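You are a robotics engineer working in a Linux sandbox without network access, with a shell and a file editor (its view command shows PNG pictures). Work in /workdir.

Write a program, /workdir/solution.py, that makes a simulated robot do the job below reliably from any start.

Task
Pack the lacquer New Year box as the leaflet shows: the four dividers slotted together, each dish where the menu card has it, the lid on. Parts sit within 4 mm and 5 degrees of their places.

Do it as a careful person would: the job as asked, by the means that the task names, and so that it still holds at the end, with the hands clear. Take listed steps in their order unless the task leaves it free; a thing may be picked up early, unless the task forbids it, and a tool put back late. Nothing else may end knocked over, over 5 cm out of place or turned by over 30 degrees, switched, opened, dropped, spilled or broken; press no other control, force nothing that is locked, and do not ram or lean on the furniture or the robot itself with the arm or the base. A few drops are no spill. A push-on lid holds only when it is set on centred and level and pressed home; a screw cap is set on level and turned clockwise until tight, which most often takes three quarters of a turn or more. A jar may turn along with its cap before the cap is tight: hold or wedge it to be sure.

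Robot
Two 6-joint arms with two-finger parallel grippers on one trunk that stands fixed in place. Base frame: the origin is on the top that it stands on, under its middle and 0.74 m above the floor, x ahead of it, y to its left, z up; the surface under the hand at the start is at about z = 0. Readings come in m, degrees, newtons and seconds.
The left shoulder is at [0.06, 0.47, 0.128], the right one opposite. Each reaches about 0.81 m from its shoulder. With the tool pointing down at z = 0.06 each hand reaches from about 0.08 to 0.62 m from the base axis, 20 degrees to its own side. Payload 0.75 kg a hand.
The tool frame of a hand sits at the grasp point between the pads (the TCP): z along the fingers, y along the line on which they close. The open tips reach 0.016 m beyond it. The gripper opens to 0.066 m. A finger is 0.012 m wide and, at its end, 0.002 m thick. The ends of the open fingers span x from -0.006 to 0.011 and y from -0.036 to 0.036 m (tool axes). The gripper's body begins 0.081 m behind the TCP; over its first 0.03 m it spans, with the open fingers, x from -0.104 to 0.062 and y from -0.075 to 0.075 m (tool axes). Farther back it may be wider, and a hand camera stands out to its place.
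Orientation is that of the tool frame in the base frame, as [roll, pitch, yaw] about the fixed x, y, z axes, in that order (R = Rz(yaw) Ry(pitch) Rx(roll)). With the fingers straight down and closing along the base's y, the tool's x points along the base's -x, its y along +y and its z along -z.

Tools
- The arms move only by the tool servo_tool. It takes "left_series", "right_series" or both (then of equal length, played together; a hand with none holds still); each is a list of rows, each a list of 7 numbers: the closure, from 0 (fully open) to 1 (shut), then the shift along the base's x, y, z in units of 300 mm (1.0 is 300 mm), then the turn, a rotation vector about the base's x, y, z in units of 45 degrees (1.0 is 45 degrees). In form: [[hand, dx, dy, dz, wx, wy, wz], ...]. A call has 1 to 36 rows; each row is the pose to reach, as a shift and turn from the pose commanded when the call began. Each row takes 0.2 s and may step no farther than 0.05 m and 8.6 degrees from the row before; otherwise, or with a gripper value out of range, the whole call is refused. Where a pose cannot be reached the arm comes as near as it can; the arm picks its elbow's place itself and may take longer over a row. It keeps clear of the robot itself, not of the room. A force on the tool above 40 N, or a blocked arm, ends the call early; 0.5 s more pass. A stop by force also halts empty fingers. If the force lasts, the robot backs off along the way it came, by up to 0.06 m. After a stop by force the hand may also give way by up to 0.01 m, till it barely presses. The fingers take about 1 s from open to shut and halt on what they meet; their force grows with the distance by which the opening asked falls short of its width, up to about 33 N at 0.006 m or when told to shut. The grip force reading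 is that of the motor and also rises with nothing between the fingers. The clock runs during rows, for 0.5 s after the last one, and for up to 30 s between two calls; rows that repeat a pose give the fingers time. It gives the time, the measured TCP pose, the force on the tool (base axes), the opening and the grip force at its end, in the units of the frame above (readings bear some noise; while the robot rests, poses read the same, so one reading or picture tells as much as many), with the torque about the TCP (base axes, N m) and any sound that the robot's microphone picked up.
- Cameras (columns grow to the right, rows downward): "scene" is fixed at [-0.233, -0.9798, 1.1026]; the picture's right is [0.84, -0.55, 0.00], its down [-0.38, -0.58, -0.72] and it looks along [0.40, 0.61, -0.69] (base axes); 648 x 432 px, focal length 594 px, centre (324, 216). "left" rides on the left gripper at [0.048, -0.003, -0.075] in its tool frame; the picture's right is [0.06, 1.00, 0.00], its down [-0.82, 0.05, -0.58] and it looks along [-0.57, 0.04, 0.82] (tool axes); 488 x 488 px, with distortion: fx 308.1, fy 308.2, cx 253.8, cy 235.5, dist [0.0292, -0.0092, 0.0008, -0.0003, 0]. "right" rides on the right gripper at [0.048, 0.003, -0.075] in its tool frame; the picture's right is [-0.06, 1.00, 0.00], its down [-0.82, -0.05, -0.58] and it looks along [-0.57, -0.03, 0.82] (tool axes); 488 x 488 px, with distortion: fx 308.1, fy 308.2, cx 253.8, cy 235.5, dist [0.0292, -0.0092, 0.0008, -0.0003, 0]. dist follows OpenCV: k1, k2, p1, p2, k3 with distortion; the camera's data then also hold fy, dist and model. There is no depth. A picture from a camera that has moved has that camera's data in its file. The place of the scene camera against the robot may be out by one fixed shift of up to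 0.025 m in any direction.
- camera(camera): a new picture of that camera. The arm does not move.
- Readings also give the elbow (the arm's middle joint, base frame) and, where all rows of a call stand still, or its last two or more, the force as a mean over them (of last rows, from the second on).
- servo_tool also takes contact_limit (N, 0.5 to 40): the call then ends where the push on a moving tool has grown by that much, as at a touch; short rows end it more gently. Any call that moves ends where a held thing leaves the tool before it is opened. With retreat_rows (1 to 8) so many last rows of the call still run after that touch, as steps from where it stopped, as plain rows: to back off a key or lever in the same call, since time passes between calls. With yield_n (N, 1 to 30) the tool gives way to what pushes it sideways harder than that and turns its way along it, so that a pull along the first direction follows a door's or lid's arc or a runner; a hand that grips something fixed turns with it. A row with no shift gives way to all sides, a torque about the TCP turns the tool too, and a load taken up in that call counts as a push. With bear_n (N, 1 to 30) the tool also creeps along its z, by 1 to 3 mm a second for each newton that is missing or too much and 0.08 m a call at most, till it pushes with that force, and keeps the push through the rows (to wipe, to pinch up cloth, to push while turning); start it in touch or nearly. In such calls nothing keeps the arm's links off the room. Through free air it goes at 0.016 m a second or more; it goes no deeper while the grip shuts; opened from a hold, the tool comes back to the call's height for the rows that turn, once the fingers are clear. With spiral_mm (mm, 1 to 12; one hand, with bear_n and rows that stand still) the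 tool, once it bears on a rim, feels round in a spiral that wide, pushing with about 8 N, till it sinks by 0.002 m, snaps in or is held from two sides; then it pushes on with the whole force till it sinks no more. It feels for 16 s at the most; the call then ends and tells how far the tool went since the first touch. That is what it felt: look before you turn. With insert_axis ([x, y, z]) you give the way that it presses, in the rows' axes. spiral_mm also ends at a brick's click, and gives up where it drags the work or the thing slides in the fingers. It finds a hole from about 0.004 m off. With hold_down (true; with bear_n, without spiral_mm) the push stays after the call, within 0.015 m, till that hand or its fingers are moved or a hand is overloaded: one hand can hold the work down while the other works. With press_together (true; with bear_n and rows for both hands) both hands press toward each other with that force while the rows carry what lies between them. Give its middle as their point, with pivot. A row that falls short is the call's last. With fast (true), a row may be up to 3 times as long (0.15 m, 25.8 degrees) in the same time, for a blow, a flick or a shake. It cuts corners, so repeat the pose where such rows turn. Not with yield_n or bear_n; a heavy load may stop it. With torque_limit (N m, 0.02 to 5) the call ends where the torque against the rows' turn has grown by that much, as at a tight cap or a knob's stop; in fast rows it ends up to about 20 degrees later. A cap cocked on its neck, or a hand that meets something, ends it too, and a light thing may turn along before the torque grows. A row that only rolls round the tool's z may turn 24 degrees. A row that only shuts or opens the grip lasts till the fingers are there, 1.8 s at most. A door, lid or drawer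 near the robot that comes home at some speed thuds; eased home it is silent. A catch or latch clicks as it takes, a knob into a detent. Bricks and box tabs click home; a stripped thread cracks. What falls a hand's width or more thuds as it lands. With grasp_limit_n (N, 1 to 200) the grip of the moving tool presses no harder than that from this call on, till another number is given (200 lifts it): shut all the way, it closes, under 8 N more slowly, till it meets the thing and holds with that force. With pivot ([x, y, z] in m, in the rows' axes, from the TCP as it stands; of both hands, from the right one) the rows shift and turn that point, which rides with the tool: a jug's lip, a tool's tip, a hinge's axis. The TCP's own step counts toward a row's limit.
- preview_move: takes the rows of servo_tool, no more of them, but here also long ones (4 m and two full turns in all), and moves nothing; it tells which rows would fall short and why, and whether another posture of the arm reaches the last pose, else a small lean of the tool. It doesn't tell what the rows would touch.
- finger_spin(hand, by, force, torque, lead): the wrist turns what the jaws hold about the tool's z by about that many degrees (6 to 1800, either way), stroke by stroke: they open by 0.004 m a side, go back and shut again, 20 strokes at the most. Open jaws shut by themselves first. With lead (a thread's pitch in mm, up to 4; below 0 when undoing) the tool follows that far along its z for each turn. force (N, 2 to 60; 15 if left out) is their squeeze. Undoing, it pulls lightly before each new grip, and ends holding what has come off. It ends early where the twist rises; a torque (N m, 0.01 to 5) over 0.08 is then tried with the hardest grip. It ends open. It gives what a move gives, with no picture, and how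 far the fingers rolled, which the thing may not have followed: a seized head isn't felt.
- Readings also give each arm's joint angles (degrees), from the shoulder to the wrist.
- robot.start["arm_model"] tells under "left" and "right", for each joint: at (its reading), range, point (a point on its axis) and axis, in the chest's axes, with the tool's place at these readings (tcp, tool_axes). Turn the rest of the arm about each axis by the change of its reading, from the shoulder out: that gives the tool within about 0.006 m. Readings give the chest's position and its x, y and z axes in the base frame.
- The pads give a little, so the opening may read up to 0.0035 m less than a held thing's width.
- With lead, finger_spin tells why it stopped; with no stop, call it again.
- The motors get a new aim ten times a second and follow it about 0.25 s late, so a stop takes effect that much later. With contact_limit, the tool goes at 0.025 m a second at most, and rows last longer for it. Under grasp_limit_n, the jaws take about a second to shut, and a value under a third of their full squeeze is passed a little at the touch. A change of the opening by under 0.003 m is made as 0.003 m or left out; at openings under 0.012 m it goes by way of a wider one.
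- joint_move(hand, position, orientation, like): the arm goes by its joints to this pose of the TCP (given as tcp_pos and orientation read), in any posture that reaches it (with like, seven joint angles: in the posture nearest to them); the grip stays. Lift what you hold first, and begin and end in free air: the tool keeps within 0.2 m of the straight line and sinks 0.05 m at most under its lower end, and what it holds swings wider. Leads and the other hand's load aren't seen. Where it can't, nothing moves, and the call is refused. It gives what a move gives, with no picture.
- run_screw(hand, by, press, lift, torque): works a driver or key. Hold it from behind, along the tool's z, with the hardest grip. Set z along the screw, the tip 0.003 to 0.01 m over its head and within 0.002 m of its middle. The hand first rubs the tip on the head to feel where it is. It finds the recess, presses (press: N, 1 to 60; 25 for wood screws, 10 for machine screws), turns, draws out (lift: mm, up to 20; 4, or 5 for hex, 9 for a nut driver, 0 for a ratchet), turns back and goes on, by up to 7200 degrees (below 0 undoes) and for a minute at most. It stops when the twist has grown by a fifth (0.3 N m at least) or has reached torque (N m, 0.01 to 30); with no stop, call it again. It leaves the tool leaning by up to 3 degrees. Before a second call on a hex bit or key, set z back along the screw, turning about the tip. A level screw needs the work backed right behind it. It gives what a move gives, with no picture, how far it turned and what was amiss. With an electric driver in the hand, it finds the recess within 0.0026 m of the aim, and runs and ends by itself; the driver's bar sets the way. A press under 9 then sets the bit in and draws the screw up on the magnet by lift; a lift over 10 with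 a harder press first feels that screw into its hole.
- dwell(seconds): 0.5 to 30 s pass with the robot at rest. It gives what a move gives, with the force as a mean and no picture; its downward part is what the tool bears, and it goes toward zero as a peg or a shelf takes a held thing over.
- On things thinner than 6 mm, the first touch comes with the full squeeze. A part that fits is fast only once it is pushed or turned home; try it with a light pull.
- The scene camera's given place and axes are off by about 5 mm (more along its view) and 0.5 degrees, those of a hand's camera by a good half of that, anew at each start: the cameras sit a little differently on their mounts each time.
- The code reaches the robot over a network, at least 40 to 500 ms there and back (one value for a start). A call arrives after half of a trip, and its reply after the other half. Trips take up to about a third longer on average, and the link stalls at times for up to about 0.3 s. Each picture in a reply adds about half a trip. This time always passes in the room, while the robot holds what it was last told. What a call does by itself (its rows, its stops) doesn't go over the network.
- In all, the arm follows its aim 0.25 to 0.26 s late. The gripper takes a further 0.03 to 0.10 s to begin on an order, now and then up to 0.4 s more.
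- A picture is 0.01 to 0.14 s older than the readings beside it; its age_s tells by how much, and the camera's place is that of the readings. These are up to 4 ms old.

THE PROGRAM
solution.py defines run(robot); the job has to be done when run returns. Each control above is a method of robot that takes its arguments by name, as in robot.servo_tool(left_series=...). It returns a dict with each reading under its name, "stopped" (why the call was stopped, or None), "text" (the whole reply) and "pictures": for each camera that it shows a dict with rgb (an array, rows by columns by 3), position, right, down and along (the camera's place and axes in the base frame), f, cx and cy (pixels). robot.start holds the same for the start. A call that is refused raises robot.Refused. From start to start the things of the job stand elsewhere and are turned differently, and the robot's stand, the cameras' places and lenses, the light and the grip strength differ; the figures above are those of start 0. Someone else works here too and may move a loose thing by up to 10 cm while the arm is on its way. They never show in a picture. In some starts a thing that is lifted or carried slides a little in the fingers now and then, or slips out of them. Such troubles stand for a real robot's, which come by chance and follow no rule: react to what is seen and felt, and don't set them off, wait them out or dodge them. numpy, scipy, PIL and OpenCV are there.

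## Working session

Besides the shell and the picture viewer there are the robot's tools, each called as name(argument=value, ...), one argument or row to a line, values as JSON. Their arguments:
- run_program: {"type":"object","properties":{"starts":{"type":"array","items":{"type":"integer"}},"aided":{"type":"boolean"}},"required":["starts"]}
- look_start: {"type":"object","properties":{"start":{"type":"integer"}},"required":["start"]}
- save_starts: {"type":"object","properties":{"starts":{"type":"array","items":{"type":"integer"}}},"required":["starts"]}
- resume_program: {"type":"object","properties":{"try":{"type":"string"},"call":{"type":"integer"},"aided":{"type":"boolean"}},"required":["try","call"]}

Start 0 reads:
time: 0.0
left_tcp_pos: [0.3313, 0.1259, 0.2198]
left_orientation: [179.5, -0.4, 179.9]
left_force: [-0.1, -0.8, 0.0]
left_ft_torque: [0.01, 0.0, 0.02]
left_width: 0.0661
left_gripper_force: 0.0
left_joint angles: [51.8, 16.3, 0.0, 69.8, 0.0, 94.6, 51.7]
left_elbow: [0.1469, 0.359, 0.399]
right_tcp_pos: [0.3262, -0.1391, 0.22]
right_orientation: [-179.4, -0.4, -179.9]
right_force: [1.2, 0.8, -0.1]
right_ft_torque: [0.0, 0.02, 0.0]
right_width: 0.0661
right_gripper_force: 0.0
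right_joint angles: [51.2, 13.3, 0.0, 74.0, 0.0, 93.3, 51.1]
right_elbow: [0.14, -0.3711, 0.406]
chest position: [-0.0001, -0.0001, 0.1278]
chest axes: [[1.0, 0.0, 0.0], [0.0, 1.0, 0.0], [0.0, 0.0, 1.0]]
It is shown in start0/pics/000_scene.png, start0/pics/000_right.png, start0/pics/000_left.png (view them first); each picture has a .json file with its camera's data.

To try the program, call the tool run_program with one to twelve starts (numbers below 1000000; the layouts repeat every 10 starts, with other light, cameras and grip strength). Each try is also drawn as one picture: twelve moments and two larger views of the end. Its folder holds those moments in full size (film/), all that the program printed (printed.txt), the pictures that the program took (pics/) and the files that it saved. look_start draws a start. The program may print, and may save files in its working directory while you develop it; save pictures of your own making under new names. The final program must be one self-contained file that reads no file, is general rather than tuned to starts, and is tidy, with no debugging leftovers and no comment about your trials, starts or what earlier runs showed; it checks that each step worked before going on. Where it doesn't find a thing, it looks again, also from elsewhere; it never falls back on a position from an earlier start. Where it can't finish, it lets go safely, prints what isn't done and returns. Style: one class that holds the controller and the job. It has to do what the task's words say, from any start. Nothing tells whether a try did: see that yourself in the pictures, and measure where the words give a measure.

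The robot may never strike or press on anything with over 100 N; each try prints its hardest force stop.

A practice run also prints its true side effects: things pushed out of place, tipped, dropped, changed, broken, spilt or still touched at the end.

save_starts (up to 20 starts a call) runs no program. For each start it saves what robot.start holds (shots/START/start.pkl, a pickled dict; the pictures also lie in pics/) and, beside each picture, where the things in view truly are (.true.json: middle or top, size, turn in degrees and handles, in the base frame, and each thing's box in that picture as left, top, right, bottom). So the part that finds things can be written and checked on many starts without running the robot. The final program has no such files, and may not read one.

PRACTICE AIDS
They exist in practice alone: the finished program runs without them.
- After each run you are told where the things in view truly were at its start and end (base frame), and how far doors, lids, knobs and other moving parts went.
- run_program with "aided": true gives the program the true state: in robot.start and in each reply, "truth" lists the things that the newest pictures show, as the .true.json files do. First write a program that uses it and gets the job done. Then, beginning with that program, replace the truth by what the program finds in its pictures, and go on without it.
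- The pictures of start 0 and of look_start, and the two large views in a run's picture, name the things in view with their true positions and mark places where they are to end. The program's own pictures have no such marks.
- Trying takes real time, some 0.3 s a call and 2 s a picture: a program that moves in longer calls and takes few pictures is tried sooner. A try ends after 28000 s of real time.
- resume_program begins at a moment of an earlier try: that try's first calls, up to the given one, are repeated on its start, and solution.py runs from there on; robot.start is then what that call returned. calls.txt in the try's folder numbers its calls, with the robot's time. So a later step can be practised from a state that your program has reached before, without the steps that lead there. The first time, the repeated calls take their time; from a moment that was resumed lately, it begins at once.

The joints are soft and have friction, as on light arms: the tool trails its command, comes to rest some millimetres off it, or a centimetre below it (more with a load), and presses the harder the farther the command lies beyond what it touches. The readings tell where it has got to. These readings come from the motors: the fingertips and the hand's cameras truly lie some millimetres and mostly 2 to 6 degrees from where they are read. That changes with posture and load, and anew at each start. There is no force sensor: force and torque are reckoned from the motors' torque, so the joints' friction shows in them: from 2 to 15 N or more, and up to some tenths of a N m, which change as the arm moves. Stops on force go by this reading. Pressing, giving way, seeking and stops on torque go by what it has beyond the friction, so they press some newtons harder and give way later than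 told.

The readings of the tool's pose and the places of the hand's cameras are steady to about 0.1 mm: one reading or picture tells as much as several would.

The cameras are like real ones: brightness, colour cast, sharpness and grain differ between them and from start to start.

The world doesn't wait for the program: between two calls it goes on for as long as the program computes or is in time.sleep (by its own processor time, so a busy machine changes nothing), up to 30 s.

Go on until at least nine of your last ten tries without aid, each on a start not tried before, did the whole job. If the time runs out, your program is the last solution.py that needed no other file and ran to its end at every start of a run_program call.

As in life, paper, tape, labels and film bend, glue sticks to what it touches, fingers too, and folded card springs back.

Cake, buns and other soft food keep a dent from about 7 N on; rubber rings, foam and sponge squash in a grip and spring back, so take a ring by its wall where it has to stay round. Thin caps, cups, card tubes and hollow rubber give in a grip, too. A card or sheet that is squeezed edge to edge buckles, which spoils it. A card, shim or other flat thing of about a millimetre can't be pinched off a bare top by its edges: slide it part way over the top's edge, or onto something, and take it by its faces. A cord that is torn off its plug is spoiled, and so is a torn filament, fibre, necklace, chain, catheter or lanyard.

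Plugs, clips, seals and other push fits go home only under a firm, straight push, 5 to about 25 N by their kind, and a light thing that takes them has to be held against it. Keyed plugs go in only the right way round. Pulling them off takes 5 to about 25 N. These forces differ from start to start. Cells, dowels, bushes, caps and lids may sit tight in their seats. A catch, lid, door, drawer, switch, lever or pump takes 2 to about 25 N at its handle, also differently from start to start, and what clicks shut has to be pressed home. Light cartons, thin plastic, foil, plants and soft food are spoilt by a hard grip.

```bash
cd /workdir; ls -laR . | head -50; cat start0/pics/*.json; nproc; free -g; python3 -c "import numpy, scipy, cv2, PIL; print(numpy.__version__, scipy.__version__, cv2.__version__, PIL.__version__)"; python3 --version
```

```text
.:
total 16
drwxr-xr-x  4 agent agent 4096 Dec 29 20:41 .
drwxr-xr-x 22 root  root  4096 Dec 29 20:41 ..
drwxr-xr-x  2 agent agent 4096 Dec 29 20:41 pics
drwxr-xr-x  3 agent agent 4096 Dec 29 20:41 start0

./pics:
total 8
drwxr-xr-x 2 agent agent 4096 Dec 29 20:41 .
drwxr-xr-x 4 agent agent 4096 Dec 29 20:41 ..

./start0:
total 12
drwxr-xr-x 3 agent agent 4096 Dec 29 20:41 .
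drwxr-xr-x 4 agent agent 4096 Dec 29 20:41 ..
drwxr-xr-x 2 agent agent 4096 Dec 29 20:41 pics

./start0/pics:
total 1140
drwxr-xr-x 2 agent agent   4096 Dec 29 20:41 .
drwxr-xr-x 3 agent agent   4096 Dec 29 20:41 ..
-rw-r--r-- 1 agent agent    273 Jan  1  1970 000_left.json
-rw-r--r-- 1 agent agent 379130 Jan  1  1970 000_left.png
-rw-r--r-- 1 agent agent    280 Jan  1  1970 000_right.json
-rw-r--r-- 1 agent agent 330081 Jan  1  1970 000_right.png
-rw-r--r-- 1 agent agent    197 Jan  1  1970 000_scene.json
-rw-r--r-- 1 agent agent 433823 Jan  1  1970 000_scene.png
{"position": [0.283, 0.1223, 0.2956], "right": [-0.0585, 0.9982, 0.008], "down": [0.8203, 0.0435, 0.5704], "along": [0.5691, 0.04, -0.8213], "f": 308.1, "cx": 253.8, "cy": 235.5, "fy": 308.2, "dist": [0.0292, -0.0092, 0.0008, -0.0003, 0], "model": "radial", "age_s": 0.025}{"position": [0.2789, -0.1354, 0.2942], "right": [0.0587, 0.9982, -0.0115], "down": [0.8198, -0.0417, 0.5711], "along": [0.5696, -0.0429, -0.8208], "f": 308.1, "cx": 253.8, "cy": 235.5, "fy": 308.2, "dist": [0.0292, -0.0092, 0.0008, -0.0003, 0], "model": "radial", "age_s": 0.023}{"position": [-0.233, -0.9798, 1.1026], "right": [0.8375, -0.5464, 0.0], "down": [-0.3771, -0.5779, -0.7238], "along": [0.3955, 0.6062, -0.69], "f": 593.5, "cx": 324.0, "cy": 216.0, "age_s": 0.036}2
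               total        used        free      shared  buff/cache   available
Mem:               3           0           3           0           0           3
Swap:              0           0           0
2.3.5 1.16.1 4.12.0 12.3.0
Python 3.13.15
```

View /workdir/start0/pics/000_scene.png

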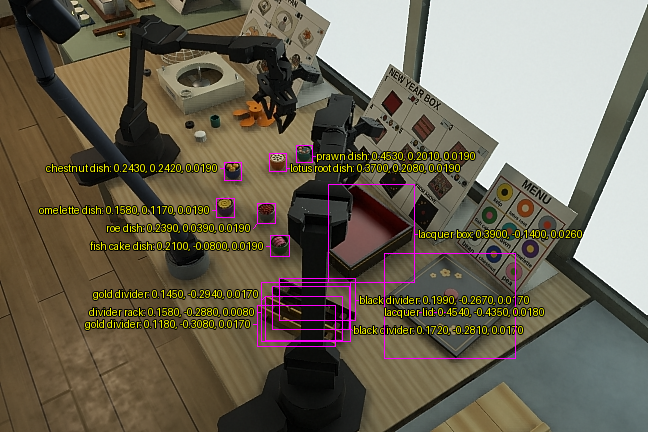

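View /workdir/start0/pics/000_right.png

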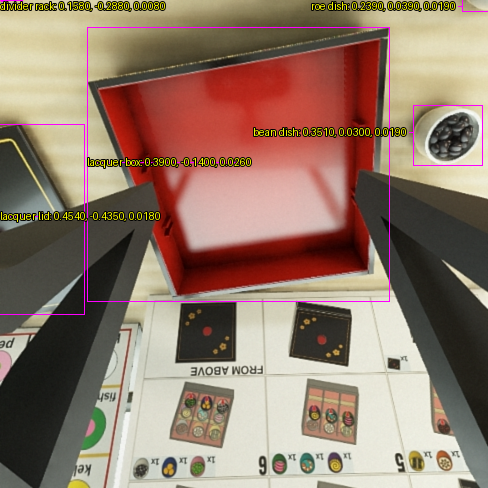

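View /workdir/start0/pics/000_left.png

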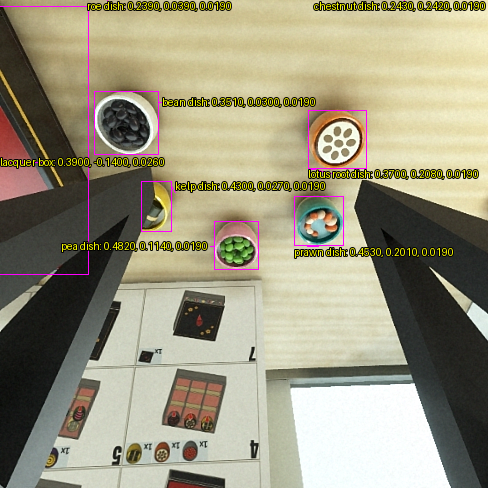

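save_starts(
  starts=[0,1,2,3,4,5,6,7,8,9,10,11,12,13,14,15,16,17,18,19],
)

```text
shots/0: start.pkl, pics/000_scene.true.json, pics/000_right.true.json, pics/000_left.true.json
shots/1: start.pkl, pics/000_scene.true.json, pics/000_right.true.json, pics/000_left.true.json
shots/2: start.pkl, pics/000_scene.true.json, pics/000_right.true.json, pics/000_left.true.json
shots/3: start.pkl, pics/000_scene.true.json, pics/000_right.true.json, pics/000_left.true.json
shots/4: start.pkl, pics/000_scene.true.json, pics/000_right.true.json, pics/000_left.true.json
shots/5: start.pkl, pics/000_scene.true.json, pics/000_right.true.json, pics/000_left.true.json
shots/6: start.pkl, pics/000_scene.true.json, pics/000_right.true.json, pics/000_left.true.json
shots/7: start.pkl, pics/000_scene.true.json, pics/000_right.true.json, pics/000_left.true.json
shots/8: start.pkl, pics/000_scene.true.json, pics/000_right.true.json, pics/000_left.true.json
shots/9: start.pkl, pics/000_scene.true.json, pics/000_right.true.json, pics/000_left.true.json
shots/10: start.pkl, pics/000_scene.true.json, pics/000_right.true.json, pics/000_left.true.json
shots/11: start.pkl, pics/000_scene.true.json, pics/000_right.true.json, pics/000_left.true.json
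shots/12: start.pkl, pics/000_scene.true.json, pics/000_right.true.json, pics/000_left.true.json
shots/13: start.pkl, pics/000_scene.true.json, pics/000_right.true.json, pics/000_left.true.json
shots/14: start.pkl, pics/000_scene.true.json, pics/000_right.true.json, pics/000_left.true.json
shots/15: start.pkl, pics/000_scene.true.json, pics/000_right.true.json, pics/000_left.true.json
shots/16: start.pkl, pics/000_scene.true.json, pics/000_right.true.json, pics/000_left.true.json
shots/17: start.pkl, pics/000_scene.true.json, pics/000_right.true.json, pics/000_left.true.json
shots/18: start.pkl, pics/000_scene.true.json, pics/000_right.true.json, pics/000_left.true.json
shots/19: start.pkl, pics/000_scene.true.json, pics/000_right.true.json, pics/000_left.true.json
```

look_start(
  start=1,
)

```text
time: 0.0
left_tcp_pos: [0.3391, 0.1026, 0.2194]
left_orientation: [179.3, -0.5, 180.0]
left_force: [0.1, 0.2, -0.3]
left_ft_torque: [0.02, -0.05, -0.01]
left_width: 0.066
left_gripper_force: 0.1
left_joint angles: [52.8, 21.7, 0.0, 61.8, 0.0, 97.4, 52.7]
left_elbow: [0.1609, 0.338, 0.3851]
right_tcp_pos: [0.3224, -0.1468, 0.2194]
right_orientation: [-179.4, -0.4, -180.0]
right_force: [0.8, -0.1, 0.8]
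right_ft_torque: [-0.01, 0.0, 0.02]
right_width: 0.066
right_gripper_force: 0.1
right_joint angles: [51.0, 11.6, 0.0, 76.6, -0.1, 92.6, 50.9]
right_elbow: [0.1351, -0.3779, 0.4102]
chest position: [-0.0001, 0.0001, 0.1281]
chest axes: [[1.0, 0.0, 0.0], [0.0, 1.0, 0.0], [0.0, 0.0, 1.0]]
pictures: runs/002_start1/pics/000_scene.png, runs/002_start1/pics/000_right.png, runs/002_start1/pics/000_left.png
```

```bash
cd /workdir; ls shots/0 shots/0/pics; for c in scene right left; do cat shots/0/pics/000_$c.true.json; echo; done; python3 -c "
import pickle
d=pickle.load(open('shots/0/start.pkl','rb'))
for k,v in d.items():
    if k=='pictures':
        for c,p in v.items(): print(c,{a:(b if a!='rgb' else b.shape) for a,b in p.items()})
    else: print(k,':',v)
"
```

```text
shots/0:
pics
start.pkl

shots/0/pics:
000_left.json
000_left.png
000_left.true.json
000_right.json
000_right.png
000_right.true.json
000_scene.json
000_scene.png
000_scene.true.json
{"time_s": 0.0, "things": [{"name": "lacquer box", "centre": [0.39, -0.14, 0.026], "size": [0.212, 0.212, 0.052], "yaw": -83.0, "tilt": 0, "foot_top_z": [0.0, 0.052], "box": [328, 184, 414, 282]}, {"name": "gold divider", "centre": [0.118, -0.308, 0.017], "size": [0.199, 0.004, 0.024], "yaw": -63.0, "tilt": 0, "foot_top_z": [0.005, 0.029], "box": [257, 305, 335, 346]}, {"name": "black divider", "centre": [0.172, -0.281, 0.017], "size": [0.199, 0.004, 0.024], "yaw": -63.0, "tilt": 0, "foot_top_z": [0.005, 0.029], "box": [272, 286, 349, 329]}, {"name": "gold divider", "centre": [0.145, -0.294, 0.017], "size": [0.199, 0.004, 0.024], "yaw": -63.0, "tilt": 0, "foot_top_z": [0.005, 0.029], "box": [265, 296, 342, 340]}, {"name": "black divider", "centre": [0.199, -0.267, 0.017], "size": [0.199, 0.004, 0.024], "yaw": -63.0, "tilt": 0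, "foot_top_z": [0.005, 0.029], "box": [279, 278, 355, 320]}, {"name": "bean dish", "centre": [0.351, 0.03, 0.019], "size": [0.046, 0.046, 0.037], "yaw": -87.0, "tilt": 0, "foot_top_z": [0.0, 0.037]}, {"name": "chestnut dish", "centre": [0.243, 0.242, 0.019], "size": [0.046, 0.046, 0.037], "yaw": -28.0, "tilt": 0, "foot_top_z": [0.0, 0.037], "box": [224, 162, 241, 180]}, {"name": "pea dish", "centre": [0.482, 0.114, 0.019], "size": [0.046, 0.046, 0.037], "yaw": -2.0, "tilt": 0, "foot_top_z": [0.0, 0.037]}, {"name": "fish cake dish", "centre": [0.21, -0.08, 0.019], "size": [0.046, 0.046, 0.037], "yaw": -3.0, "tilt": 0, "foot_top_z": [0.0, 0.037], "box": [270, 235, 289, 256]}, {"name": "prawn dish", "centre": [0.453, 0.201, 0.019], "size": [0.046, 0.046, 0.037], "yaw": 78.0, "tilt": 0, "foot_top_z": [0.0, 0.037], "box": [296, 145, 312, 162]}, {"name": "omelette dish", "centre": [0.158, 0.117, 0.019], "size": [0.046, 0.046, 0.037], "yaw": 112.0, "tilt": 0, "foot_top_z": [0.0, 0.037], "box": [216, 198, 234, 217]}, {"name": "kelp dish", "centre": [0.43, 0.027, 0.019], "size": [0.046, 0.046, 0.037], "yaw": 140.0, "tilt": 0, "foot_top_z": [0.0, 0.037]}, {"name": "lotus root dish", "centre": [0.37, 0.208, 0.019], "size": [0.046, 0.046, 0.037], "yaw": -171.0, "tilt": 0, "foot_top_z": [0.0, 0.037], "box": [269, 153, 286, 171]}, {"name": "roe dish", "centre": [0.239, 0.039, 0.019], "size": [0.046, 0.046, 0.037], "yaw": -161.0, "tilt": 0, "foot_top_z": [0.0, 0.037], "box": [257, 203, 275, 223]}, {"name": "lacquer lid", "centre": [0.454, -0.435, 0.018], "size": [0.212, 0.212, 0.036], "yaw": -81.0, "tilt": 0, "foot_top_z": [0.0, 0.036], "box": [384, 253, 515, 358]}, {"name": "divider rack", "centre": [0.158, -0.288, 0.008], "size": [0.17, 0.116, 0.015], "yaw": -63.0, "tilt": 0, "foot_top_z":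 [0.0, 0.015], "box": [261, 282, 350, 341]}]}
{"time_s": 0.0, "things": [{"name": "lacquer box", "centre": [0.39, -0.14, 0.026], "size": [0.212, 0.212, 0.052], "yaw": -83.0, "tilt": 0, "foot_top_z": [0.0, 0.052], "box": [87, 27, 389, 301]}, {"name": "gold divider", "centre": [0.118, -0.308, 0.017], "size": [0.199, 0.004, 0.024], "yaw": -63.0, "tilt": 0, "foot_top_z": [0.005, 0.029]}, {"name": "black divider", "centre": [0.172, -0.281, 0.017], "size": [0.199, 0.004, 0.024], "yaw": -63.0, "tilt": 0, "foot_top_z": [0.005, 0.029]}, {"name": "gold divider", "centre": [0.145, -0.294, 0.017], "size": [0.199, 0.004, 0.024], "yaw": -63.0, "tilt": 0, "foot_top_z": [0.005, 0.029]}, {"name": "black divider", "centre": [0.199, -0.267, 0.017], "size": [0.199, 0.004, 0.024], "yaw": -63.0, "tilt": 0, "foot_top_z": [0.005, 0.029]}, {"name": "bean dish", "centre": [0.351, 0.03, 0.019], "size": [0.046, 0.046, 0.037], "yaw": -87.0, "tilt": 0, "foot_top_z": [0.0, 0.037], "box": [413, 105, 482, 165]}, {"name": "chestnut dish", "centre": [0.243, 0.242, 0.019], "size": [0.046, 0.046, 0.037], "yaw": -28.0, "tilt": 0, "foot_top_z": [0.0, 0.037]}, {"name": "pea dish", "centre": [0.482, 0.114, 0.019], "size": [0.046, 0.046, 0.037], "yaw": -2.0, "tilt": 0, "foot_top_z": [0.0, 0.037]}, {"name": "fish cake dish", "centre": [0.21, -0.08, 0.019], "size": [0.046, 0.046, 0.037], "yaw": -3.0, "tilt": 0, "foot_top_z": [0.0, 0.037]}, {"name": "prawn dish", "centre": [0.453, 0.201, 0.019], "size": [0.046, 0.046, 0.037], "yaw": 78.0, "tilt": 0, "foot_top_z": [0.0, 0.037]}, {"name": "omelette dish", "centre": [0.158, 0.117, 0.019], "size": [0.046, 0.046, 0.037], "yaw": 112.0, "tilt": 0, "foot_top_z": [0.0, 0.037]}, {"name": "kelp dish", "centre": [0.43, 0.027, 0.019], "size": [0.046, 0.046, 0.037], "yaw": 140.0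, "tilt": 0, "foot_top_z": [0.0, 0.037]}, {"name": "lotus root dish", "centre": [0.37, 0.208, 0.019], "size": [0.046, 0.046, 0.037], "yaw": -171.0, "tilt": 0, "foot_top_z": [0.0, 0.037]}, {"name": "roe dish", "centre": [0.239, 0.039, 0.019], "size": [0.046, 0.046, 0.037], "yaw": -161.0, "tilt": 0, "foot_top_z": [0.0, 0.037], "box": [462, -21, 511, 11]}, {"name": "lacquer lid", "centre": [0.454, -0.435, 0.018], "size": [0.212, 0.212, 0.036], "yaw": -81.0, "tilt": 0, "foot_top_z": [0.0, 0.036], "box": [-2, 124, 84, 314]}, {"name": "divider rack", "centre": [0.158, -0.288, 0.008], "size": [0.17, 0.116, 0.015], "yaw": -63.0, "tilt": 0, "foot_top_z": [0.0, 0.015], "box": [-4, -22, 22, 0]}]}
{"time_s": 0.0, "things": [{"name": "lacquer box", "centre": [0.39, -0.14, 0.026], "size": [0.212, 0.212, 0.052], "yaw": -83.0, "tilt": 0, "foot_top_z": [0.0, 0.052], "box": [-3, 6, 88, 274]}, {"name": "gold divider", "centre": [0.118, -0.308, 0.017], "size": [0.199, 0.004, 0.024], "yaw": -63.0, "tilt": 0, "foot_top_z": [0.005, 0.029]}, {"name": "black divider", "centre": [0.172, -0.281, 0.017], "size": [0.199, 0.004, 0.024], "yaw": -63.0, "tilt": 0, "foot_top_z": [0.005, 0.029]}, {"name": "gold divider", "centre": [0.145, -0.294, 0.017], "size": [0.199, 0.004, 0.024], "yaw": -63.0, "tilt": 0, "foot_top_z": [0.005, 0.029]}, {"name": "black divider", "centre": [0.199, -0.267, 0.017], "size": [0.199, 0.004, 0.024], "yaw": -63.0, "tilt": 0, "foot_top_z": [0.005, 0.029]}, {"name": "bean dish", "centre": [0.351, 0.03, 0.019], "size": [0.046, 0.046, 0.037], "yaw": -87.0, "tilt": 0, "foot_top_z": [0.0, 0.037], "box": [94, 91, 158, 154]}, {"name": "chestnut dish", "centre": [0.243, 0.242, 0.019], "size": [0.046, 0.046, 0.037], "yaw": -28.0, "tilt": 0, "foot_top_z": [0.0, 0.037], "box": [382, -21,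 427, -13]}, {"name": "pea dish", "centre": [0.482, 0.114, 0.019], "size": [0.046, 0.046, 0.037], "yaw": -2.0, "tilt": 0, "foot_top_z": [0.0, 0.037], "box": [214, 221, 258, 269]}, {"name": "fish cake dish", "centre": [0.21, -0.08, 0.019], "size": [0.046, 0.046, 0.037], "yaw": -3.0, "tilt": 0, "foot_top_z": [0.0, 0.037]}, {"name": "prawn dish", "centre": [0.453, 0.201, 0.019], "size": [0.046, 0.046, 0.037], "yaw": 78.0, "tilt": 0, "foot_top_z": [0.0, 0.037], "box": [294, 196, 343, 245]}, {"name": "omelette dish", "centre": [0.158, 0.117, 0.019], "size": [0.046, 0.046, 0.037], "yaw": 112.0, "tilt": 0, "foot_top_z": [0.0, 0.037]}, {"name": "kelp dish", "centre": [0.43, 0.027, 0.019], "size": [0.046, 0.046, 0.037], "yaw": 140.0, "tilt": 0, "foot_top_z": [0.0, 0.037], "box": [141, 181, 171, 231]}, {"name": "lotus root dish", "centre": [0.37, 0.208, 0.019], "size": [0.046, 0.046, 0.037], "yaw": -171.0, "tilt": 0, "foot_top_z": [0.0, 0.037], "box": [308, 110, 366, 168]}, {"name": "roe dish", "centre": [0.239, 0.039, 0.019], "size": [0.046, 0.046, 0.037], "yaw": -161.0, "tilt": 0, "foot_top_z": [0.0, 0.037], "box": [87, -21, 127, -14]}, {"name": "lacquer lid", "centre": [0.454, -0.435, 0.018], "size": [0.212, 0.212, 0.036], "yaw": -81.0, "tilt": 0, "foot_top_z": [0.0, 0.036]}, {"name": "divider rack", "centre": [0.158, -0.288, 0.008], "size": [0.17, 0.116, 0.015], "yaw": -63.0, "tilt": 0, "foot_top_z": [0.0, 0.015]}]}
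stopped : None
text : time: 0.0
left_tcp_pos: [0.3313, 0.1259, 0.2198]
left_orientation: [179.5, -0.4, 179.9]
left_force: [-0.1, -0.8, 0.0]
left_ft_torque: [0.01, 0.0, 0.02]
left_width: 0.0661
left_gripper_force: 0.0
left_joint angles: [51.8, 16.3, 0.0, 69.8, 0.0, 94.6, 51.7]
left_elbow: [0.1469, 0.359, 0.399]
right_tcp_pos: [0.3262, -0.1391, 0.22]
right_orientation: [-179.4, -0.4, -179.9]
right_force: [1.2, 0.8, -0.1]
right_ft_torque: [0.0, 0.02, 0.0]
right_width: 0.0661
right_gripper_force: 0.0
right_joint angles: [51.2, 13.3, 0.0, 74.0, 0.0, 93.3, 51.1]
right_elbow: [0.14, -0.3711, 0.406]
chest position: [-0.0001, -0.0001, 0.1278]
chest axes: [[1.0, 0.0, 0.0], [0.0, 1.0, 0.0], [0.0, 0.0, 1.0]]
time : 0.0
left_tcp_pos : [0.3313, 0.1259, 0.2198]
left_orientation : [179.5, -0.4, 179.9]
left_force : [-0.1, -0.8, 0.0]
left_ft_torque : [0.01, 0.0, 0.02]
left_width : 0.0661
left_gripper_force : 0.0
left_joint angles : [51.8, 16.3, 0.0, 69.8, 0.0, 94.6, 51.7]
left_elbow : [0.1469, 0.359, 0.399]
right_tcp_pos : [0.3262, -0.1391, 0.22]
right_orientation : [-179.4, -0.4, -179.9]
right_force : [1.2, 0.8, -0.1]
right_ft_torque : [0.0, 0.02, 0.0]
right_width : 0.0661
right_gripper_force : 0.0
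right_joint angles : [51.2, 13.3, 0.0, 74.0, 0.0, 93.3, 51.1]
right_elbow : [0.14, -0.3711, 0.406]
chest position : [-0.0001, -0.0001, 0.1278]
chest axes : [[1.0, 0.0, 0.0], [0.0, 1.0, 0.0], [0.0, 0.0, 1.0]]
scene {'position': array([-0.233 , -0.9798,  1.1026]), 'right': array([ 0.8375, -0.5464,  0.    ]), 'down': array([-0.3771, -0.5779, -0.7238]), 'along': array([ 0.3955,  0.6062, -0.69  ]), 'f': 593.5, 'cx': 324.0, 'cy': 216.0, 'age_s': 0.036, 'rgb': (432, 648, 3)}
right {'position': array([ 0.2789, -0.1354,  0.2942]), 'right': array([ 0.0587,  0.9982, -0.0115]), 'down': array([ 0.8198, -0.0417,  0.5711]), 'along': array([ 0.5696, -0.0429, -0.8208]), 'f': 308.1, 'cx': 253.8, 'cy': 235.5, 'fy': 308.2, 'dist': array([ 0.0292, -0.0092,  0.0008, -0.0003,  0.    ]), 'model': 'radial', 'age_s': 0.023, 'rgb': (488, 488, 3)}
left {'position': array([0.283 , 0.1223, 0.2956]), 'right': array([-0.0585,  0.9982,  0.008 ]), 'down': array([0.8203, 0.0435, 0.5704]), 'along': array([ 0.5691,  0.04  , -0.8213]), 'f': 308.1, 'cx': 253.8, 'cy': 235.5, 'fy': 308.2, 'dist': array([ 0.0292, -0.0092,  0.0008, -0.0003,  0.    ]), 'model': 'radial', 'age_s': 0.025, 'rgb': (488, 488, 3)}
arm_model : {'left': {'at': [51.77, 16.29, 0.0, 69.81, 0.0, 94.57, 51.65], 'range': [[-175.0, 175.0], [-104.0, 70.0], [0.0, 0.0], [2.0, 178.0], [-175.0, 175.0], [-105.0, 126.0], [-175.0, 175.0]], 'point': [[0.06, 0.47, -0.048], [0.06, 0.47, 0.0], [0.06, 0.47, 0.0], [0.1475, 0.359, 0.2713], [0.2709, 0.2022, 0.2849], [0.3327, 0.1239, 0.2917], [0.3319, 0.1248, 0.1869]], 'axis': [[0.0, 0.0, -1.0], [0.7855, 0.6188, 0.0], [0.0, 0.0, 0.0], [0.7855, 0.6188, 0.0], [-0.6174, 0.7837, -0.0679], [0.7855, 0.6188, 0.0], [0.0073, -0.0093, 0.9999]], 'slides': [False, False, False, False, False, False, False], 'tcp': [0.3313, 0.1257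, 0.0919], 'tool_axes': [[-1.0, 0.0012, 0.0065], [0.0013, 1.0, 0.0092], [-0.0065, 0.0093, -0.9999]]}, 'right': {'at': [51.22, 13.35, 0.0, 74.05, -0.05, 93.3, 51.11], 'range': [[-175.0, 175.0], [-104.0, 70.0], [0.0, 0.0], [2.0, 178.0], [-175.0, 175.0], [-105.0, 126.0], [-175.0, 175.0]], 'point': [[0.06, -0.47, -0.048], [0.06, -0.47, 0.0], [0.06, -0.47, 0.0], [0.1397, -0.3708, 0.2782], [0.2648, -0.2151, 0.2873], [0.3274, -0.1372, 0.2918], [0.3266, -0.1383, 0.1871]], 'axis': [[0.0, 0.0, 1.0], [-0.7796, 0.6263, 0.0], [0.0, 0.0, 0.0], [-0.7796, 0.6263, 0.0], [0.6257, 0.7788, 0.0455], [-0.7795, 0.6264, -0.0008], [-0.007, -0.0099, -0.9999]], 'slides': [False, False, False, False, False, False, False], 'tcp': [0.3261, -0.1392, 0.0921], 'tool_axes': [[-1.0, -0.0011, 0.0062], [-0.0012, 1.0, -0.0099], [-0.0062, -0.0099, -0.9999]]}}
```

```bash
cd /workdir; mkdir -p v; python3 -c "
import cv2, numpy as np
ims=[cv2.imread(f'shots/{i}/pics/000_scene.png') for i in range(10)]
cv2.imwrite('v/sc_a.png',np.vstack([np.hstack(ims[0:2]),np.hstack(ims[2:4]),np.hstack(ims[4:6])]))
cv2.imwrite('v/sc_b.png',np.vstack([np.hstack(ims[6:8]),np.hstack(ims[8:10])]))
cv2.imwrite('v/sc_0.png',cv2.resize(ims[0][40:400,180:620],None,fx=3,fy=3,interpolation=cv2.INTER_CUBIC))
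"
```

```text
(no output)
```

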